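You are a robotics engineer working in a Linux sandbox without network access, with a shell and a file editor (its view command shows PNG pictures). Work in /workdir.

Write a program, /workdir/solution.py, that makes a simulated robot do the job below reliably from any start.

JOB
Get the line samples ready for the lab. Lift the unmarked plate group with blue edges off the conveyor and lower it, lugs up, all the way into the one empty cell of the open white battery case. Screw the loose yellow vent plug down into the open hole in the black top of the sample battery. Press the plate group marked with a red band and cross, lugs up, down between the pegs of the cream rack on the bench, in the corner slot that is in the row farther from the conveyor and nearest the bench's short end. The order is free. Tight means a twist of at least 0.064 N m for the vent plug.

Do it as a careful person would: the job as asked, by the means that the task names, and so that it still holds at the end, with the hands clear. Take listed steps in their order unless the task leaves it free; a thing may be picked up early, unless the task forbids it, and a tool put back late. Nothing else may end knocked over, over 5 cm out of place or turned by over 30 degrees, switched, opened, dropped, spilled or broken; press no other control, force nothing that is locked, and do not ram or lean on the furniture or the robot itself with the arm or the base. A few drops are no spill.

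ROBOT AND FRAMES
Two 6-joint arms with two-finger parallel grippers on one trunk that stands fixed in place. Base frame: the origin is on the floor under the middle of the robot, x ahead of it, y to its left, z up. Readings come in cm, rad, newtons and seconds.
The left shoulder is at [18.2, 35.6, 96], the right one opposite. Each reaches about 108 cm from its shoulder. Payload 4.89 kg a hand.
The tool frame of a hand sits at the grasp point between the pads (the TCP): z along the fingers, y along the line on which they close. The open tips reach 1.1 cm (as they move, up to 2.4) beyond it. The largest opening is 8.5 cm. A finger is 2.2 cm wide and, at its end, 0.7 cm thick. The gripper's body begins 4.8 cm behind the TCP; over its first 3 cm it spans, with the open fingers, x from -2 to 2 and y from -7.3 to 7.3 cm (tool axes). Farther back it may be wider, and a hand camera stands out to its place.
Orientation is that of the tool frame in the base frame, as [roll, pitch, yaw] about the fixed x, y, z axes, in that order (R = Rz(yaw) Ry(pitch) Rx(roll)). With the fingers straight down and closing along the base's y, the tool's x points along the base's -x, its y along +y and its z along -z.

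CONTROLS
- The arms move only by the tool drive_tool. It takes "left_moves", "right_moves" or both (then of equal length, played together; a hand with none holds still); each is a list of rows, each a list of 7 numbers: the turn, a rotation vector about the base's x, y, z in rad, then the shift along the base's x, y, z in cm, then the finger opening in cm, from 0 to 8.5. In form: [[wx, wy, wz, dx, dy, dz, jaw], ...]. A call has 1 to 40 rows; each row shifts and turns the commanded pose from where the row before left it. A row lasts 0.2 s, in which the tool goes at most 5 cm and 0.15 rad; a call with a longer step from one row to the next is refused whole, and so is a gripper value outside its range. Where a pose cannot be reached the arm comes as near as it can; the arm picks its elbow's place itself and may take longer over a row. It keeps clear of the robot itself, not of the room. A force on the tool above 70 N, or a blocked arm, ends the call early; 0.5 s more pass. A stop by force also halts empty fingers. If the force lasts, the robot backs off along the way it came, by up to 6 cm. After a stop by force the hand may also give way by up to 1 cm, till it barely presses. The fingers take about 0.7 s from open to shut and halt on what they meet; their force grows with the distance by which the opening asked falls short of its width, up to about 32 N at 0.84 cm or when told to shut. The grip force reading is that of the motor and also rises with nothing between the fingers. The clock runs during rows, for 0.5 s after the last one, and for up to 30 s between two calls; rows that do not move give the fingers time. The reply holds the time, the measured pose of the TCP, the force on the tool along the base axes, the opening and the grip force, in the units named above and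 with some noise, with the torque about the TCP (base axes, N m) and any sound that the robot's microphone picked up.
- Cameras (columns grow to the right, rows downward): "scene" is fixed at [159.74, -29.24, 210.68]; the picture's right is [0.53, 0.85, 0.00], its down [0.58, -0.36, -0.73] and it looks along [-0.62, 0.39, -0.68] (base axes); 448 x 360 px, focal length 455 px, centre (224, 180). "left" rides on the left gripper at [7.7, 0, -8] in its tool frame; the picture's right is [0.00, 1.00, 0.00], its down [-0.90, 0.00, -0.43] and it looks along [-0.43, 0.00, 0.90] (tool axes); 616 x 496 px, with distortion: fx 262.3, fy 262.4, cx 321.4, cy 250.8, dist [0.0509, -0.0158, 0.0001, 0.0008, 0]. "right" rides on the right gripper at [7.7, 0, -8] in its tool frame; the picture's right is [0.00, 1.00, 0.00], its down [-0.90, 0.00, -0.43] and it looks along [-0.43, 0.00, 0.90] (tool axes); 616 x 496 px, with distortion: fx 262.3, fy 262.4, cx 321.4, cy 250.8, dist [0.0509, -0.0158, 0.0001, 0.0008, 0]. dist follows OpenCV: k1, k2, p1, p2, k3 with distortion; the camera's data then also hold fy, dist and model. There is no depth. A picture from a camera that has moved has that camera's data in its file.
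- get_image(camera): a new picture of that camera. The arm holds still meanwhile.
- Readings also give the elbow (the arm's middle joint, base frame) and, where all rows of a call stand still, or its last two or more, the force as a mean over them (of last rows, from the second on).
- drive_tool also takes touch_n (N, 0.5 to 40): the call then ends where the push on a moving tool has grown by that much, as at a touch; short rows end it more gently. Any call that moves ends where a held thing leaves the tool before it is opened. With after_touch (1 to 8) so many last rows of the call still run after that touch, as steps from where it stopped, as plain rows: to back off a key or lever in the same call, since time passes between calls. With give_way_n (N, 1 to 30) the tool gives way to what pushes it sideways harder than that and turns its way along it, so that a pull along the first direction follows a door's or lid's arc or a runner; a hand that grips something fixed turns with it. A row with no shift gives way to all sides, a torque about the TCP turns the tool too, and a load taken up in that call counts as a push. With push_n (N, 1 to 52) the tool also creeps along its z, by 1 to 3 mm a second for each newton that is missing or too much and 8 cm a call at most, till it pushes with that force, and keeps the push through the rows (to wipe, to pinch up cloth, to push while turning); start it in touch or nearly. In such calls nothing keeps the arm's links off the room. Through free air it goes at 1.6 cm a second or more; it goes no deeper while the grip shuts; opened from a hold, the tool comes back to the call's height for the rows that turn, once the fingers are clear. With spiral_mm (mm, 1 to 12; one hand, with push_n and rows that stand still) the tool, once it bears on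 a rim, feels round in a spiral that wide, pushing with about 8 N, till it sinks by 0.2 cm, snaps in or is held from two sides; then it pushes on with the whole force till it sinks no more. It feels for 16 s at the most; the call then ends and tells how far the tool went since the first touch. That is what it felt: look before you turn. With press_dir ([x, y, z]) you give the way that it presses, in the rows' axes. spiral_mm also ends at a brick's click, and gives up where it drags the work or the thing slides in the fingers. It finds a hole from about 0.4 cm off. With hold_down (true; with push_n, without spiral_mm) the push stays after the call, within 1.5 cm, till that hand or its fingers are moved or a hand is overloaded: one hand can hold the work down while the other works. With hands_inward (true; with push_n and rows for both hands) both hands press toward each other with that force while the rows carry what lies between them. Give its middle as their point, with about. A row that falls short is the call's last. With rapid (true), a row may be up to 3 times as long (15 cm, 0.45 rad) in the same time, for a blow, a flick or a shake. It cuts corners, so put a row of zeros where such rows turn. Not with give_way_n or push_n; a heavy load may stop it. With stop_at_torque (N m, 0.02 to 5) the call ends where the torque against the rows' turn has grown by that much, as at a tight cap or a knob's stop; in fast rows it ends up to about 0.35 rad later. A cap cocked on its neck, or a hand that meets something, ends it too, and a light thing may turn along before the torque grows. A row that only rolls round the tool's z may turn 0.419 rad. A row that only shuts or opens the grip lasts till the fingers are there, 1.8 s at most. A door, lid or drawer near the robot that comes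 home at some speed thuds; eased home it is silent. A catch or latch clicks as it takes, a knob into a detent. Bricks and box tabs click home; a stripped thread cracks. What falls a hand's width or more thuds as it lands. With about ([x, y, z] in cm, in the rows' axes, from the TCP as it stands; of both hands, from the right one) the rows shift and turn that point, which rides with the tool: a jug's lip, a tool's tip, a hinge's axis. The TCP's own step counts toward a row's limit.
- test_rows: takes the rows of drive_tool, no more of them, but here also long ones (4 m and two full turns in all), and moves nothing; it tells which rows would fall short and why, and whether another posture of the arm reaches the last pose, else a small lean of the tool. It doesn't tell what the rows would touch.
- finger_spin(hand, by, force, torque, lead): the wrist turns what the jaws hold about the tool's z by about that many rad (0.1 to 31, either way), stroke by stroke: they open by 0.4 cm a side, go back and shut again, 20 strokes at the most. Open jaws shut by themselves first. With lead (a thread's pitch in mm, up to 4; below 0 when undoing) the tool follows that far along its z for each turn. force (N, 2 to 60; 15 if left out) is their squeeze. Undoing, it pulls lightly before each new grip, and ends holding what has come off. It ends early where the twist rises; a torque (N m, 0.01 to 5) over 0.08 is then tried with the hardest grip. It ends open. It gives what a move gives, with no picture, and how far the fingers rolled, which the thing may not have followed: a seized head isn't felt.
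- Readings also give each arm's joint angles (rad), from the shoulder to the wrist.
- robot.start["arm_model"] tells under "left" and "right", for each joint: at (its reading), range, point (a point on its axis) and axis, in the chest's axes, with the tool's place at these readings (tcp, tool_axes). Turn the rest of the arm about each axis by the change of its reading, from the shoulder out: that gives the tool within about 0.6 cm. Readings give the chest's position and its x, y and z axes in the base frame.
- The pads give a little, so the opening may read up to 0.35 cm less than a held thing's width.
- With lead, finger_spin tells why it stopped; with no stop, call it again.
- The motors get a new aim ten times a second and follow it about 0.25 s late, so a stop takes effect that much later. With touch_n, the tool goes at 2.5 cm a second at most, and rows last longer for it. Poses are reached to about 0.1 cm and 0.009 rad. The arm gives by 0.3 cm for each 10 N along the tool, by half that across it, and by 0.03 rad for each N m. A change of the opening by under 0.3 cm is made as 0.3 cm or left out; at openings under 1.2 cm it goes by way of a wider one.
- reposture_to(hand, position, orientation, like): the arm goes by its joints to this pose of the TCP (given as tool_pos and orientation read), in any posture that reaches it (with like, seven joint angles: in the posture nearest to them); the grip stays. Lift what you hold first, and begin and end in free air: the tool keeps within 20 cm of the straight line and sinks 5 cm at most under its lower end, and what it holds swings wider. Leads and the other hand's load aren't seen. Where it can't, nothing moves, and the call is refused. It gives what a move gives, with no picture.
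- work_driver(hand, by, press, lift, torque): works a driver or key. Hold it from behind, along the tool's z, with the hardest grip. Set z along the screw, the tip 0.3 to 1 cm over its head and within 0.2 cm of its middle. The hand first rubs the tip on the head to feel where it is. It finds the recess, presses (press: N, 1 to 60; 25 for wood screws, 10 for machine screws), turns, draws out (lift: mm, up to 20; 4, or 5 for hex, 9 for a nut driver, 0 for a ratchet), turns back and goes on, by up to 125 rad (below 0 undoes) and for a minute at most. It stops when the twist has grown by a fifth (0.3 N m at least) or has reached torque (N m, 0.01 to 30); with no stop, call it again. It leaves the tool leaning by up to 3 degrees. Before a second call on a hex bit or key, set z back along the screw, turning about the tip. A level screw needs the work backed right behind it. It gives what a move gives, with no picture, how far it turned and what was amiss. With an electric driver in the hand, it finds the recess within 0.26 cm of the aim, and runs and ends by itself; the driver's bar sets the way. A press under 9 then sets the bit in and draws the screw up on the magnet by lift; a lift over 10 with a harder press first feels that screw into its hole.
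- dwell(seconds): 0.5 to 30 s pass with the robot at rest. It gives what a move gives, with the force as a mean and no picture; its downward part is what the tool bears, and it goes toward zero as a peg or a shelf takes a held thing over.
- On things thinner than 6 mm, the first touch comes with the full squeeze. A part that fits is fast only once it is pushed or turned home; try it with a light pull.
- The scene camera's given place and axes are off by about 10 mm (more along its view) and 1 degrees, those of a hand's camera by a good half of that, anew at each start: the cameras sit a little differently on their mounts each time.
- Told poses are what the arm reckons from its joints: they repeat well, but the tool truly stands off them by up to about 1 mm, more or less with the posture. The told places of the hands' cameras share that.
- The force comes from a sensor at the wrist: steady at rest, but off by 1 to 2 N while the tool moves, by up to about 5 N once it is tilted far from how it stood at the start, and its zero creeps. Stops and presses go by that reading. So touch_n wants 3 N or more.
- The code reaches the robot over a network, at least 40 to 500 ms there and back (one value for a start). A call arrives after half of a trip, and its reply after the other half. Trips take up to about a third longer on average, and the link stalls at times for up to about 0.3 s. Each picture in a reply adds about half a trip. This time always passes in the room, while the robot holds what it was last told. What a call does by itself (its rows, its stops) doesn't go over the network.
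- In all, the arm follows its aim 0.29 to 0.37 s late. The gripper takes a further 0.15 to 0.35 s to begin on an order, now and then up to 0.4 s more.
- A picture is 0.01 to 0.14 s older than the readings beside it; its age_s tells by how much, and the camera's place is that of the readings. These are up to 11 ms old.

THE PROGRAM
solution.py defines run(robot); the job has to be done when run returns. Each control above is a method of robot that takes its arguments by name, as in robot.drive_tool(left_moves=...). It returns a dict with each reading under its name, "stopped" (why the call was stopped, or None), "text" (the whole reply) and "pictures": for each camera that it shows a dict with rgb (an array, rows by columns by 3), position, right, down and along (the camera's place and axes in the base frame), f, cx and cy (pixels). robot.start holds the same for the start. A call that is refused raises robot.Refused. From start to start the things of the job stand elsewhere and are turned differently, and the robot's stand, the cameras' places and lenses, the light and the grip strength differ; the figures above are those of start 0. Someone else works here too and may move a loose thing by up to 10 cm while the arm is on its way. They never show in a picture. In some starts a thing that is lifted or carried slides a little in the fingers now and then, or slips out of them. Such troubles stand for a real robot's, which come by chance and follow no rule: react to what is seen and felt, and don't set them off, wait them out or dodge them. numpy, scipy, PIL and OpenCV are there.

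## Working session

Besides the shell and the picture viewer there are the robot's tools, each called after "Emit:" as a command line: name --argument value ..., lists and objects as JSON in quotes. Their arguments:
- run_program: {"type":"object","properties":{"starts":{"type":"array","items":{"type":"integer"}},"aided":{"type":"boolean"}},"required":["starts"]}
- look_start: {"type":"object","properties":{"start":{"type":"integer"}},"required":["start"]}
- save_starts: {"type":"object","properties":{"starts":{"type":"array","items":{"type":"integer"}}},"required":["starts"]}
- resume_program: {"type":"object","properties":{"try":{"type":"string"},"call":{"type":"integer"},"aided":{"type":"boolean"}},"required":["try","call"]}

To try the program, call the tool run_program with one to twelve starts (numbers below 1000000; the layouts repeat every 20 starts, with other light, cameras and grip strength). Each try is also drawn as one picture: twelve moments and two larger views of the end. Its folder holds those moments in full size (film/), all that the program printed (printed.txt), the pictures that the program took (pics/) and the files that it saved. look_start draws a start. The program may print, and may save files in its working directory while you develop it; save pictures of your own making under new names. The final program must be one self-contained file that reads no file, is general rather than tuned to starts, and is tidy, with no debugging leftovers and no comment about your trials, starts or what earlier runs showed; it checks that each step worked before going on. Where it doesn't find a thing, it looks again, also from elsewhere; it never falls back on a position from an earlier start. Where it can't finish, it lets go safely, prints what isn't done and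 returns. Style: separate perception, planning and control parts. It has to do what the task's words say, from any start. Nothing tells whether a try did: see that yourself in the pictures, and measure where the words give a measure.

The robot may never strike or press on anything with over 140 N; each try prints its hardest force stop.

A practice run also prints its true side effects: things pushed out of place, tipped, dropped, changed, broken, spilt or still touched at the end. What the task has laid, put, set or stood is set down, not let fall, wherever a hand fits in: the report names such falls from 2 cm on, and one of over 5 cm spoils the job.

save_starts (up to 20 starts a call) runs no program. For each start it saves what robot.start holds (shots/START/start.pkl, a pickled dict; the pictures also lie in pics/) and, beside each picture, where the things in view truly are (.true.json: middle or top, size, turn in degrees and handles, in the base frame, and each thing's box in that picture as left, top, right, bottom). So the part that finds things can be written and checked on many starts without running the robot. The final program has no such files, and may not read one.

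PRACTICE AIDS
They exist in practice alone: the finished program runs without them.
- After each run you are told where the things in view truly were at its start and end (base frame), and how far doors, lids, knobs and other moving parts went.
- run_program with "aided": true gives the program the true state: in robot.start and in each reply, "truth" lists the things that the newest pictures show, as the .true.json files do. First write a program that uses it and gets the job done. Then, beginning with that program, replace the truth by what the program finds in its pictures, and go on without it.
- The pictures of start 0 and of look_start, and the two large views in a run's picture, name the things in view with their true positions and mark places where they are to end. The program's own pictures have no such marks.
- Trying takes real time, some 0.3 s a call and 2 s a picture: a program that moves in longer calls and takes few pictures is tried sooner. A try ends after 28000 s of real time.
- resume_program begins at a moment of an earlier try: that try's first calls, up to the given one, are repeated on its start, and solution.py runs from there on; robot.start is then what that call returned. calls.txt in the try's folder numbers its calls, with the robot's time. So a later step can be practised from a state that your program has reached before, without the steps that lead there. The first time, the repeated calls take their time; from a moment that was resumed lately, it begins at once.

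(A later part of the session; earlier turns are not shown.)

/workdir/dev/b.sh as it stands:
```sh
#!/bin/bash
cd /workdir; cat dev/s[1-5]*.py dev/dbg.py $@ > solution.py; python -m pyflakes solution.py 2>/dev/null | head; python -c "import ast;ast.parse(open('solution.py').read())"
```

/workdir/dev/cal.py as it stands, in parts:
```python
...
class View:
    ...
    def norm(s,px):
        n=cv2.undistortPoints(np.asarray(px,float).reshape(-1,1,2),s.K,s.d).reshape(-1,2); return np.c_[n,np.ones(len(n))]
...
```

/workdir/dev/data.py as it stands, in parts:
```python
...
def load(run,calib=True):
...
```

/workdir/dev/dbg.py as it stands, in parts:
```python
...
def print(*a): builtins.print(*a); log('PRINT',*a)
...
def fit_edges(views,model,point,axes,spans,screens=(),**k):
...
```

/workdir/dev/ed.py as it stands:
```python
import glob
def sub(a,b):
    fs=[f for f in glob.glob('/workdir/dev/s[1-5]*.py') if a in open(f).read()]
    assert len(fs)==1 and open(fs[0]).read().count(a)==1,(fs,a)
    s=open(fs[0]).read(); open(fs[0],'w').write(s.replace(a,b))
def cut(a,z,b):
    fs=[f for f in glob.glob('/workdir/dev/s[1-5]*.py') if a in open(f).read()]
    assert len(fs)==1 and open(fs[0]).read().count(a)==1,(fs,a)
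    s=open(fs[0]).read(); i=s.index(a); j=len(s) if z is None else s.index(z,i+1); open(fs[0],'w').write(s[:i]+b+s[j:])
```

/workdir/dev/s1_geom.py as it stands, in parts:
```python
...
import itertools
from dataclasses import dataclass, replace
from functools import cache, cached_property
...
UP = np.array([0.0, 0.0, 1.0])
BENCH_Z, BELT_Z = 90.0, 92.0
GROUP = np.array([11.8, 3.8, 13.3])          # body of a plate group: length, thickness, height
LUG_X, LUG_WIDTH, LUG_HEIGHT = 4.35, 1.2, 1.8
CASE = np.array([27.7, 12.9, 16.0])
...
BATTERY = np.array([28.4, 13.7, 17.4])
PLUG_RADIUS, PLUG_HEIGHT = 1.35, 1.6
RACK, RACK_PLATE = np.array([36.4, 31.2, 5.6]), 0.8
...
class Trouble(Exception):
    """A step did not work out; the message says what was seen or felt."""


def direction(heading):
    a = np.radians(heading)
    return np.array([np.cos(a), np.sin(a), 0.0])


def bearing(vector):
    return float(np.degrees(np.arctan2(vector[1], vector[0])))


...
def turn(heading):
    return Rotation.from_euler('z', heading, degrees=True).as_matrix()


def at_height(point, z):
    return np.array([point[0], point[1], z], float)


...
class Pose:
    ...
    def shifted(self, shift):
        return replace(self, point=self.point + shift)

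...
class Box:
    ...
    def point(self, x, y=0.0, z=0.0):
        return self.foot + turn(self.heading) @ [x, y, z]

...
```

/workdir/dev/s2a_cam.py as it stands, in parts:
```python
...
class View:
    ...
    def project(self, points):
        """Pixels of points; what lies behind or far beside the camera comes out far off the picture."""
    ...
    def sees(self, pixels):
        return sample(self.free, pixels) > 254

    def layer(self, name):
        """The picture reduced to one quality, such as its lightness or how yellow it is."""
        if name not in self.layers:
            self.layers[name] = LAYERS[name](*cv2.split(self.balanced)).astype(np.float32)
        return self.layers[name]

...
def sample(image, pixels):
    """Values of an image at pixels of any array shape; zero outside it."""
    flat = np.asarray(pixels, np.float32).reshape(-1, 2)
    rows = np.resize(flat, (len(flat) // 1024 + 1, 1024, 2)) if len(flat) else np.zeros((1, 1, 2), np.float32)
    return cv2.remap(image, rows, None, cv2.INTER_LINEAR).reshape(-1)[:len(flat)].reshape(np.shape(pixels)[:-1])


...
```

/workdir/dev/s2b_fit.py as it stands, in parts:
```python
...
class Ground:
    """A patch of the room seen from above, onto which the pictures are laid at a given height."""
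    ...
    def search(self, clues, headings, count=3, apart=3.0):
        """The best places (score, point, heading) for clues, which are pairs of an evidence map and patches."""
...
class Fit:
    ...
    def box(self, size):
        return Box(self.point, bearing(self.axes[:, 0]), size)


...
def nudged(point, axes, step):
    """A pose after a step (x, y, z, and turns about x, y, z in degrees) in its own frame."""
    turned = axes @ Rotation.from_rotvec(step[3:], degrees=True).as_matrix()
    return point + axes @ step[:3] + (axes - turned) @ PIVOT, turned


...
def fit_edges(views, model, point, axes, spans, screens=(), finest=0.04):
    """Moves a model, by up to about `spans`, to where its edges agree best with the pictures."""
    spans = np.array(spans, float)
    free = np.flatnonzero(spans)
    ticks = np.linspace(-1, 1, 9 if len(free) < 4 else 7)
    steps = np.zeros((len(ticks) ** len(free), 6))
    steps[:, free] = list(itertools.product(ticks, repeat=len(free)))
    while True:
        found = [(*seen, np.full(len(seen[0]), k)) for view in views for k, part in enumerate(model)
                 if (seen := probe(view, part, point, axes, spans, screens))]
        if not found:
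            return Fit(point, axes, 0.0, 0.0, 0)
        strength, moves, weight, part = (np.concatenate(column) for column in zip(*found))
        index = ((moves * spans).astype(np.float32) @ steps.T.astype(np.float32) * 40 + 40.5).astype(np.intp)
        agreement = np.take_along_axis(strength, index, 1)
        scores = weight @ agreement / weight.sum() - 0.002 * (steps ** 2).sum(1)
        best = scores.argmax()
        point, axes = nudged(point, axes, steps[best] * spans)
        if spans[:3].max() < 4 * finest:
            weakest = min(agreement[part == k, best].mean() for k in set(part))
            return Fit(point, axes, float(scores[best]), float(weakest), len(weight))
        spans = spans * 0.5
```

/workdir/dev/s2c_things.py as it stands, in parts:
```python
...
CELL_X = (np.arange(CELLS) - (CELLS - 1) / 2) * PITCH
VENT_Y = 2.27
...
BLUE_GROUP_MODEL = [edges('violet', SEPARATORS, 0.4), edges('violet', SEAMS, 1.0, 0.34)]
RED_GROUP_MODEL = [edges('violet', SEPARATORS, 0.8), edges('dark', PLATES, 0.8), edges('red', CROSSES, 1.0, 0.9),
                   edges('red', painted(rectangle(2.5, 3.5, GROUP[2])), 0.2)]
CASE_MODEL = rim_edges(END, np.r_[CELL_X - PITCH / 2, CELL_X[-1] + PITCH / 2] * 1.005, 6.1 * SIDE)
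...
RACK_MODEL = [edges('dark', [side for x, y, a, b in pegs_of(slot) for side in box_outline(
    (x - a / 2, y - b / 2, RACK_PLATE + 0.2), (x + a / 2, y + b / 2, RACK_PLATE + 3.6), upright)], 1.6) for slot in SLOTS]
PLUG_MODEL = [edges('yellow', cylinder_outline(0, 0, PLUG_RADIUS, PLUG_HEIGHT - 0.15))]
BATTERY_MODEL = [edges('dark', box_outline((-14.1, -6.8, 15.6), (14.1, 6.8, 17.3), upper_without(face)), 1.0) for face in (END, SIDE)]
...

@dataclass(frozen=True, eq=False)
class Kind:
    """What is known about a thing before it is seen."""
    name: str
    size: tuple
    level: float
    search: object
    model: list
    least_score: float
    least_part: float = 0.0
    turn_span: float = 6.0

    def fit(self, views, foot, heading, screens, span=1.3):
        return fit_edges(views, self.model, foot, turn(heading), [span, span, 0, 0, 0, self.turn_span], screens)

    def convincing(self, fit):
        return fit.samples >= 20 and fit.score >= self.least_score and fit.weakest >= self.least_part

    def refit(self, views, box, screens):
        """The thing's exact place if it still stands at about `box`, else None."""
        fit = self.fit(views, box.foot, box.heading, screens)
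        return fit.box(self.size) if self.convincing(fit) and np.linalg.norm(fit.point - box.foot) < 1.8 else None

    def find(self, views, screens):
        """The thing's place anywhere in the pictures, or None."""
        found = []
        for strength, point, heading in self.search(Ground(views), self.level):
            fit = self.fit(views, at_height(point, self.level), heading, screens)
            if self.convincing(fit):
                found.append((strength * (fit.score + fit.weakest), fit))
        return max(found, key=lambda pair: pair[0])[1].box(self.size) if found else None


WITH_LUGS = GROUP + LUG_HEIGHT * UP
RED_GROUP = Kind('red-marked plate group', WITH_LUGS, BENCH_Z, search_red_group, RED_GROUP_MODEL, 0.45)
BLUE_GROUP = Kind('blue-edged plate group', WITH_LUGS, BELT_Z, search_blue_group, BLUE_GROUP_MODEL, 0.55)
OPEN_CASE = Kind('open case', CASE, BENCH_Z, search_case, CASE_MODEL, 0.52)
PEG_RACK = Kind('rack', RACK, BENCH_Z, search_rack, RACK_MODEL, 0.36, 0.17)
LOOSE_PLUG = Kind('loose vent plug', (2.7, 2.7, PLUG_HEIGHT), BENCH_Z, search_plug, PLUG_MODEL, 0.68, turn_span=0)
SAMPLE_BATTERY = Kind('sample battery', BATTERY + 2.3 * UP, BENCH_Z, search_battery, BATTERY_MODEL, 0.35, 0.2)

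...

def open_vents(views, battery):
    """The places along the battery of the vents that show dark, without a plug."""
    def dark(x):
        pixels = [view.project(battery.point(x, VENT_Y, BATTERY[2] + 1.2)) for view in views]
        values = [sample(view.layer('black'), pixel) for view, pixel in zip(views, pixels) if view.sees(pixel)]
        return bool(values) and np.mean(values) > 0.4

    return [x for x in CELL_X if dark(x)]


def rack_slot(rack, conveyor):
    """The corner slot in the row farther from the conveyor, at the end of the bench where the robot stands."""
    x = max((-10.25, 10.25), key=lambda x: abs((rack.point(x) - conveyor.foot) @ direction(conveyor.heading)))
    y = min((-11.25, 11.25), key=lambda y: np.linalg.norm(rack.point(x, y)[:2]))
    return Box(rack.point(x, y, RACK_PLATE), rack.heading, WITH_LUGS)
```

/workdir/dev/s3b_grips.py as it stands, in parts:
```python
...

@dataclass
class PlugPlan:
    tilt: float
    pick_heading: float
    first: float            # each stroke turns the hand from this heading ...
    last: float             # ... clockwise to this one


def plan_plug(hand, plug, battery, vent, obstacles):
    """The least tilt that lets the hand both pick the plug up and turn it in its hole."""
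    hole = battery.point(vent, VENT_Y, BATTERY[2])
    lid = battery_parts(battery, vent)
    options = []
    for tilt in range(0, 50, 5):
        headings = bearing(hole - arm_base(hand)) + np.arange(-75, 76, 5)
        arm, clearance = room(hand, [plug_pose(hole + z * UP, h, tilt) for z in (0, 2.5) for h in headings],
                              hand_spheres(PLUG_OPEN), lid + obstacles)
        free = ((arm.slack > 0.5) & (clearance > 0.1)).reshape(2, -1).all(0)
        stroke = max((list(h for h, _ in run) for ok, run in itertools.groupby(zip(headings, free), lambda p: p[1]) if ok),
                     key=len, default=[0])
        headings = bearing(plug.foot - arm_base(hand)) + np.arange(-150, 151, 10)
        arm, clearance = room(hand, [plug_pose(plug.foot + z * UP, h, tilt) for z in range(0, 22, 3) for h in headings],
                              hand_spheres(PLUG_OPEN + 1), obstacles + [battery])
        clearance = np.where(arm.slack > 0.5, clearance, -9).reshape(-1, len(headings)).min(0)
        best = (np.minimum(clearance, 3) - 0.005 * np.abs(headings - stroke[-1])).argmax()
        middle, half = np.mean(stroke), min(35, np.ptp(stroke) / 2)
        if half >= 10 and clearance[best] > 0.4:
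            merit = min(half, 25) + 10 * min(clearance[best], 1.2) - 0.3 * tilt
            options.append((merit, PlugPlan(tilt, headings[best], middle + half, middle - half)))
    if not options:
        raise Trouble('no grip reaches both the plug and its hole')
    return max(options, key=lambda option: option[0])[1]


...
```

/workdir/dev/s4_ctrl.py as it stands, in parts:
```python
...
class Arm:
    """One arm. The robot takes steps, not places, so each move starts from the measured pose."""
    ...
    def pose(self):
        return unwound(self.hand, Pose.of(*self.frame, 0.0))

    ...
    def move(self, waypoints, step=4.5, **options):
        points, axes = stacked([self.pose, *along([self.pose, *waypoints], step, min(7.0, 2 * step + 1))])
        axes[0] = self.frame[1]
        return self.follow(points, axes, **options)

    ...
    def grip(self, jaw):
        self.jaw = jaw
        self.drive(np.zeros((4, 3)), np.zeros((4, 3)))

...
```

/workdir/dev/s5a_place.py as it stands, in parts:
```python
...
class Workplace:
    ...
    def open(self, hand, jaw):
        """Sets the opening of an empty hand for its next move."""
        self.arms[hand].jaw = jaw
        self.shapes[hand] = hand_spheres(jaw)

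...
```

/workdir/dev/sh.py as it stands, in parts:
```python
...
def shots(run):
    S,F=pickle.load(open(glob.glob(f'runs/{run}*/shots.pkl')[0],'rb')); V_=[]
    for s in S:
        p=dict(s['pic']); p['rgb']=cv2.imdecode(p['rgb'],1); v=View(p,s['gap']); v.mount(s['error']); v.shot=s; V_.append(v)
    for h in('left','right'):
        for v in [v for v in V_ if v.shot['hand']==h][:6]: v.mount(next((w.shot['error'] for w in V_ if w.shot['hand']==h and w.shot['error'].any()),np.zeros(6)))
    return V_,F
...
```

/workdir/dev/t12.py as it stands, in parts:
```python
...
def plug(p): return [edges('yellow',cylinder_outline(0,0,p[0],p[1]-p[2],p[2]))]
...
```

View /workdir/v/a.png

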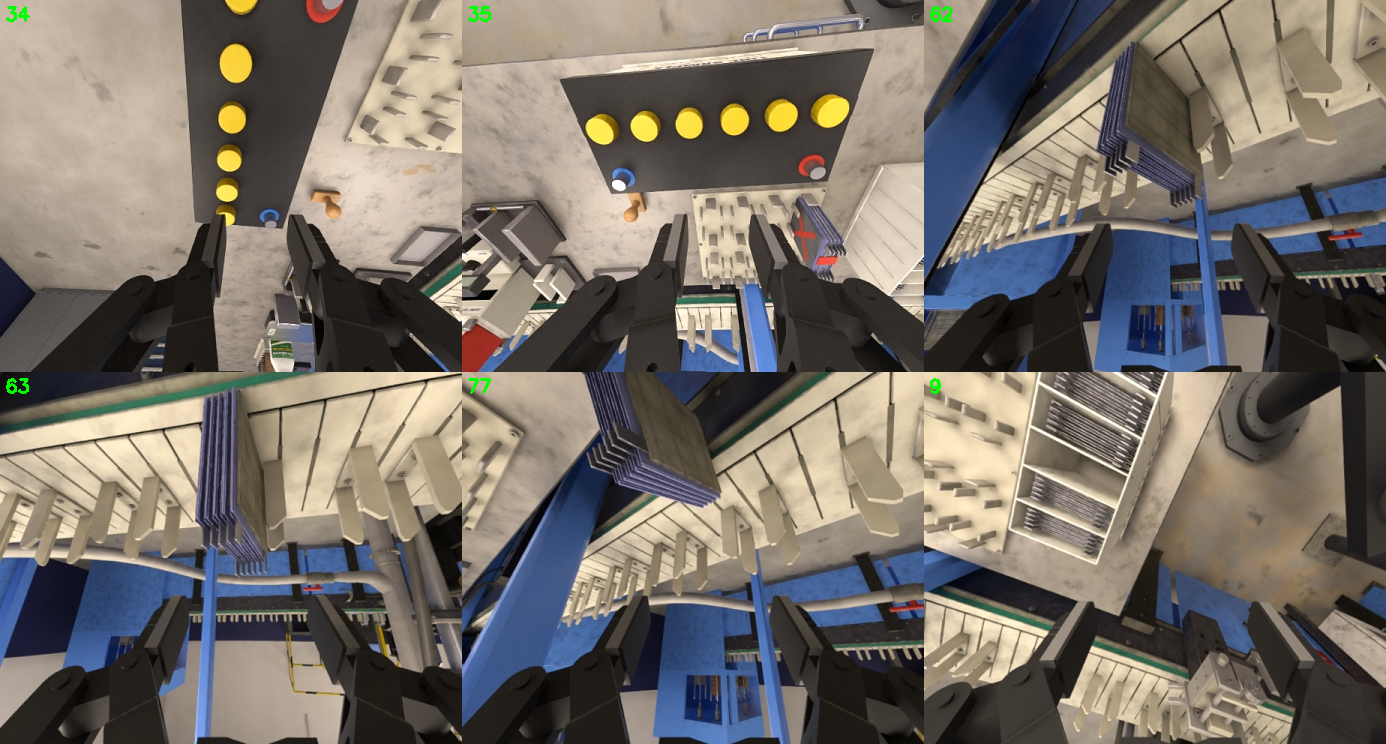

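```bash
cd /workdir; cat > dev/t31.py <<'E'
import pickle,glob,numpy as np
np.set_printoptions(precision=2,suppress=True)
for r in sorted(glob.glob('runs/02[1-4]_*')):
    try:S,F=pickle.load(open(r+'/shots.pkl','rb'))
    except: continue
    out=[]
    for i,s in enumerate(S):
        if s['name'] in('work','work/line_up/look','work/line_up'):
            for t in s['truth']:
                if t['name'] in('plate group','red-crossed plate group') and t['centre'][2]>101:
                    h='left' if t['name']=='plate group' else 'right'; p=s['frames'][h][0]
                    top=t['centre'][2]+7.5-1.8
                    o='%s depth %.2f tilt %s'%(h,top-p[2],t['tilt'])
                    if o not in out: out.append(o)
    print(r[5:],out)
E
python dev/t31.py
```

```text
021_start1 ['right depth 1.19 tilt 0']
021_start12 ['right depth 0.63 tilt 0', 'left depth -1.58 tilt 2', 'left depth -1.59 tilt 2']
021_start4 []
021_start7 ['right depth 1.19 tilt 1']
023_start0 ['right depth 1.20 tilt 0', 'left depth -0.03 tilt 0']
023_start1 ['right depth 1.21 tilt 1', 'left depth 0.02 tilt 0', 'left depth -0.09 tilt 0']
023_start2 ['right depth 1.21 tilt 0', 'left depth 0.06 tilt 1']
023_start3 ['right depth 1.23 tilt 0', 'left depth 0.08 tilt 1', 'left depth 0.10 tilt 1']
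023_start5 ['right depth 1.25 tilt 0', 'left depth -0.06 tilt 0', 'left depth -0.03 tilt 0']
023_start6 ['right depth 1.14 tilt 0', 'left depth 0.13 tilt 1', 'left depth 0.12 tilt 1']
023_start7 ['right depth 1.24 tilt 0', 'left depth -0.89 tilt 2']
023_start8 ['right depth 1.27 tilt 0', 'left depth 0.11 tilt 0', 'left depth 0.09 tilt 0', 'left depth 0.10 tilt 0']
024_start10 ['right depth 1.27 tilt 0', 'left depth -0.29 tilt 1', 'left depth -0.30 tilt 1']
024_start11 ['left depth -1.45 tilt 2', 'left depth -1.44 tilt 2', 'left depth -1.34 tilt 2']
024_start12 ['right depth -1.12 tilt 1']
024_start13 ['right depth 1.24 tilt 0', 'left depth 0.07 tilt 0', 'left depth 0.08 tilt 0']
024_start4 ['right depth 0.66 tilt 73', 'left depth 0.08 tilt 0']
024_start9 ['right depth 0.73 tilt 0', 'left depth -0.95 tilt 2', 'left depth -0.92 tilt 2']
```

```bash
cd /workdir; grep -n "^#3[5-9] \|^#40 " runs/023_start2/log.txt | sed 's/  */ /g' | cut -c1-170; cat > dev/x2.py <<'E'

def run(robot):
    r=dict(robot.start); a=Arm(robot,'right',r); a.jaw=7.0; P=a.pose
    DEEP,FWD=1.7,0.9
    G=P.shifted(-(8+DEEP)*UP+FWD*direction(P.heading))
    t=a.move([G],1.0,touch_n=6); print('touch',t,a.pose.point)
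    a.grip(0)
    def show():
        x=robot.get_image(camera='right')
        print([(t['centre'],t['tilt'],'depth %.2f'%(t['centre'][2]+5.7-a.pose.point[2])) for t in x['truth'] if t['name'].startswith('red-')],a.gap)
    try:
        a.move([G.shifted(10*UP)],1.0); show()
        a.move([G.shifted(10*UP-10*direction(135))],2.5); show()
        a.move([G.shifted(10*UP)],2.5); show()
    except Trouble as e: print(e); show()
E
dev/b.sh dev/x2.py
```

```text
41:#36 78 r go/reach/move [ 48.28 -1.95 109.97] 45/19.9 F [ 0.3 -0.2 0. ] T [0. 0.06 0.03] g 6.99 0.1 
43:#38 82 r work/take/move [ 48.22 -1.95 101.97] 46/19.8 F [ 0.3 -0.7 0.5] T [0.02 0.07 0.05] g 6.99 0.1 {'touch_n': 6} 
44:#39 84 r work/take/grip [ 48.25 -1.98 101.98] 46/19.8 F [ 0.4 -1.1 0.2] T [ 0.12 0.05 -0.12] g 3.8 32.0 
45:#40 86 r work/lift/move [ 48.21 -1.98 109.26] 46/20.2 F [ 0.1 -0.6 -0.8] T [ 0.06 -0.02 0.01] g 0.0 25.8 stopped in row 9 (right hand): the held thing left the tool; t
```

Emit:
resume_program --try "023_start2" --call 37 --aided true

```text
start 2: the program ran to its end; ended at 87 s after 4 calls; force stops 0; side effects: none; picture: runs/025_start2/film.png
truly, at the start (base frame, cm): plate group middle [107.5, 54.1, 99.5], turned 45.0 degrees; dry sample battery middle [93.0, -37.3, 99.6], turned -142.0 degrees; red-crossed plate group middle [48.4, -1.8, 97.5], turned 45.0 degrees; fourth rack slot top [82.7, -1.4, 90.8], turned 45.0 degrees; white plate group middle [66.6, 6.5, 97.9], turned 135.0 degrees; white plate group middle [69.8, 9.7, 97.9], turned 135.0 degrees; white plate group middle [73.0, 12.9, 97.9], turned 135.0 degrees; empty battery case middle [74.6, 14.5, 98.0], turned 135.0 degrees; vent plug middle [62.9, -5.0, 90.8], turned 45.0 degrees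; white plate group middle [79.4, 19.3, 97.9], turned 135.0 degrees
truly, at the end (base frame, cm): plate group middle [107.5, 54.1, 99.5], turned 45.0 degrees; dry sample battery middle [93.0, -37.3, 99.6], turned -142.0 degrees; red-crossed plate group middle [48.7, -1.2, 97.5], turned 46.0 degrees; fourth rack slot top [82.7, -1.4, 90.8], turned 45.0 degrees; white plate group middle [66.6, 6.5, 97.9], turned 135.0 degrees; vent plug middle [62.9, -5.0, 90.8], turned 45.0 degrees; white plate group middle [69.8, 9.7, 97.9], turned 135.0 degrees; white plate group middle [73.0, 12.9, 97.9], turned 135.0 degrees; empty battery case middle [74.6, 14.5, 98.0], turned 135.0 degrees; white plate group middle [79.4, 19.3, 97.9], turned 135.0 degrees; white plate group middle [82.6, 22.5, 97.9], turned 135.0 degrees
truly, parts that move: tamper foot slides from 0 (shut) to 28 (open) mm: -0 at the start, -0 to -0 on the way, -0 at the end; slat belt slides from 0 (shut) to 520 (open) mm: -0 at the start, -0 to -0 on the way, -0 at the end; top bench drawer slides from 0 (shut) to 380 (open) mm: 0 at the start, 0 to 0 on the way, 0 at the end
touch False [ 48.82  -1.31 100.32]
the right hand stopped in row 9 (right hand): the held thing left the tool; the commanded pose is now the measured one
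[([48.7, -1.2, 97.5], 0, 'depth -5.79')] 0.0
```

```bash
cd /workdir; cp -r dev dev_v4; cat > /tmp/e1.py <<'E'
exec(open('/workdir/dev/ed.py').read())
# ---- geometry
cut('@dataclass\nclass Box:',None,'''@dataclass
class Box:
    """A box: the middle of its foot, the heading of its first side, its size, its corners' radius and how it leans."""
    foot: np.ndarray
    heading: float
    size: np.ndarray
    rounding: float = 0.0
    lean: np.ndarray = field(default_factory=lambda: np.eye(3))

    @classmethod
    def of(cls, foot, axes, size):
        heading = bearing(axes[:, 1]) - 90
        return cls(foot, heading, size, lean=turn(-heading) @ axes)

    @property
    def axes(self):
        return turn(self.heading) @ self.lean

    def point(self, x, y=0.0, z=0.0):
        return self.foot + self.axes @ [x, y, z]

    def facing(self, heading):
        spin = turn(heading - self.heading)
        return replace(self, heading=heading, lean=spin.T @ self.lean @ spin)

    def distance(self, points):
        d = np.abs((points - self.foot) @ self.axes - [0, 0, self.size[2] / 2]) - np.asarray(self.size) / 2
        flat = d[..., :2] + self.rounding
        flat = np.linalg.norm(np.maximum(flat, 0), axis=-1) + np.minimum(flat.max(axis=-1), 0) - self.rounding
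        return np.hypot(np.maximum(flat, 0), np.maximum(d[..., 2], 0)) + np.minimum(np.maximum(flat, d[..., 2]), 0)


''')
sub('from dataclasses import dataclass, replace','from contextlib import contextmanager\nfrom dataclasses import dataclass, field, replace')
sub('''    """A step did not work out; the message says what was seen or felt."""
''','''    """A step did not work out; the message says what was seen or felt."""


@contextmanager
def attempting(what):
    """Prints a trouble and goes on after the block."""
    try:
        yield
    except Trouble as trouble:
        print(f'Trying to {what}: {trouble}.')
''')
# ---- fits
sub("return Box(self.point, bearing(self.axes[:, 0]), size)","return Box.of(self.point, self.axes, size)")
sub("ticks = np.linspace(-1, 1, 9 if len(free) < 4 else 7)","ticks = np.linspace(-1, 1, 9 if len(free) < 4 else 7 if len(free) < 5 else 5)")
cut('@dataclass(frozen=True, eq=False)\nclass Kind:','@dataclass\nclass Hold:','''@dataclass(frozen=True, eq=False)
class Kind:
    """What is known about a thing before it is seen."""
    name: str
    size: tuple
    level: float            # the height that it stands at unless it has been carried
    search: object
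    model: list
    least_score: float
    least_part: float = 0.0
    turn_span: float = 6.0
    lean_span: float = 0.0

    def fit(self, views, box, screens, span=1.3):
        lean, rise = (0, 0) if box.foot[2] == self.level else (self.lean_span, 1)
        spans = np.array([1.3, 1.3, rise, lean, lean, self.turn_span]) * span / 1.3
        return fit_edges(views, self.model, box.foot, box.axes, spans, screens)

    def convincing(self, fit, leniency=1.0):
        return fit.samples >= 20 and fit.score >= self.least_score and fit.weakest * leniency >= self.least_part

    def refit(self, views, box, screens):
        """The thing's exact place if it still stands at about `box`, else None."""
        fit = self.fit(views, box, screens)
        return fit.box(self.size) if self.convincing(fit, 2.5) and np.linalg.norm(fit.point - box.foot) < 1.8 else None

    def best(self, rated_fits):
        found = [(strength * (fit.score + fit.weakest), fit) for strength, fit in rated_fits if self.convincing(fit)]
        return max(found, key=lambda pair: pair[0])[1].box(self.size) if found else None

    def find(self, views, screens):
        """The thing's place anywhere on its usual level, or None."""
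        return self.best((strength, self.fit(views, Box(at_height(point, self.level), heading, self.size), screens))
                         for strength, point, heading in self.search(Ground(views), self.level))

    def find_fallen(self, views, screens, ground, highest):
        """The place of a thing that may have landed on top of something, or lean; or None."""
        places = sorted(((strength, Box(at_height(point, level), heading, self.size))
                         for level in np.arange(BENCH_Z - 0.1, highest + 1.5, 1.5)
                         for strength, point, heading in self.search(ground, level)), key=lambda place: -place[0])
        leans = {(self.lean_span * a, self.lean_span * b) for a in (-2, 0, 2) for b in (-2, 0, 2)}
        return self.best((1.0, self.fit(views, Box.of(*nudged(box.foot, box.axes, np.r_[0, 0, 0, lean, 0]), self.size), screens))
                         for _, box in places[:4] for lean in leans)


WITH_LUGS = GROUP + LUG_HEIGHT * UP
RED_GROUP = Kind('red-marked plate group', WITH_LUGS, BENCH_Z, search_red_group, RED_GROUP_MODEL, 0.45, lean_span=7)
BLUE_GROUP = Kind('blue-edged plate group', WITH_LUGS, BELT_Z, search_blue_group, BLUE_GROUP_MODEL, 0.55, lean_span=7)
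OPEN_CASE = Kind('open case', CASE, BENCH_Z, search_case, CASE_MODEL, 0.52)
PEG_RACK = Kind('rack', RACK, BENCH_Z, search_rack, RACK_MODEL, 0.36, 0.17)
LOOSE_PLUG = Kind('loose vent plug', (2.7, 2.7, PLUG_HEIGHT), BENCH_Z, search_plug, PLUG_MODEL, 0.68, turn_span=0)
SAMPLE_BATTERY = Kind('sample battery', BATTERY + 2.3 * UP, BENCH_Z, search_battery, BATTERY_MODEL, 0.35, 0.2)


''')
cut('def open_vents(','def rack_slot(','''def open_vents(views, battery):
    """The places along the battery of the vents that show dark, and from no side a yellow plug."""
    def most(layer, x):
        pixels = [view.project(battery.point(x, VENT_Y, BATTERY[2] + 1.2)) for view in views]
        return max(sample(view.layer(layer), pixel) * view.sees(pixel) for view, pixel in zip(views, pixels))

    return [x for x in CELL_X if most('black', x) > 0.4 > most('yellow', x)]


''')
E
python /tmp/e1.py; grep -n "\.top\b" dev/s[1-5]*.py; sed -n 1,30p dev/t20.py
```

```text
exec(open('dev/data.py').read())
import json
def layout(s):
    T={}; plugs=[]
    for f in glob.glob(f'shots/{s}/pics/*.true.json'):
        d=json.load(open(f)); d=d if isinstance(d,list) else d.get('things',d)
        for t in d:
            T[t['name']]=t
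    slot=at_height(T['plate group']['centre']-56.8*U-21.7*V,90.8); b=T['dry sample battery']
    blue=Box(at_height(T['plate group']['centre'],92),45,WITH_LUGS)
    red=at_height(T['red-crossed plate group']['centre'],90) if 'red-crossed plate group' in T else slot+[-39.6,-.7,-.8]
    return dict(slot=Box(slot,45,WITH_LUGS),rack=Box(slot+10.25*U-11.25*V-.8*UP,45,RACK),blue=blue,red=Box(red,45,WITH_LUGS),case=Box(red+[26.2,16.3,0],45,CASE),
      bat=Box(at_height(b['centre'],90),b['yaw']+90,SAMPLE_BATTERY.size),plug=Box(at_height(slot-16.5*U+11.45*V,90),0,LOOSE_PLUG.size))
if __name__=='__main__':
  for s in range(20):
    L=layout(s); F=furniture(L['rack'],L['blue']); t=time.time(); o=[]
    def tr(f):
        try: return f()
        except Trouble as e: return str(e)
    r=tr(lambda:plan_bench_grip('right',L['red'],L['slot'],F+[L['case']]+battery_parts(L['bat']))); o.append(r if isinstance(r,str) else (r[0].heading,r[1],r[2].heading))
    r=tr(lambda:plan_plug('right',L['plug'],L['bat'],CELL_X[0],F[1:]+[L['case'],L['slot'],L['rack']])); o.append(r if isinstance(r,str) else 't%d pick %d %d..%d'%(r.tilt,r.pick_heading,r.first,r.last))
    g=L['blue']
    while (G:=plan_belt_grip('left',g,F+[L['case']])) is None:
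        P=plan_drag('left',g,F+[L['case']]); o.append('drag t%d h%d b%.1f %.1f/%.1f'%(P[0].tilt,P[0].heading,(g.foot-P[0].point)@U,*assess('left',P,hand_spheres(WIDE),F+[L['case']]))); g=Box(g.point(-5),45,WITH_LUGS)
    r=None; o.append(G.tilt); P=plan_lift('left',G,17); o.append(r or 'lift %s clr %.1f %.1f'%(np.array([(G.point-p.point)@U for p in P]).round(1),assess('left',[G,G.drawn_back(5)],hand_spheres(WIDE),F+[L['case']])[1],assess('left',P[1:],laden(g,G),F+[L['case']])[1]))
    c=Box(L["case"].point(CELL_X[3],0,4.2),-45,WITH_LUGS); G=face_grip('left',c,G.tilt); other=Spheres(body('left',[G],hand_spheres(3.8))[1][0])
    o.append(tr(lambda:plan_lug_grip('right',c,90.4,F+[other,L['bat'],L['slot']])))
    print(s,*o,'%.1fs'%(time.time()-t))
```

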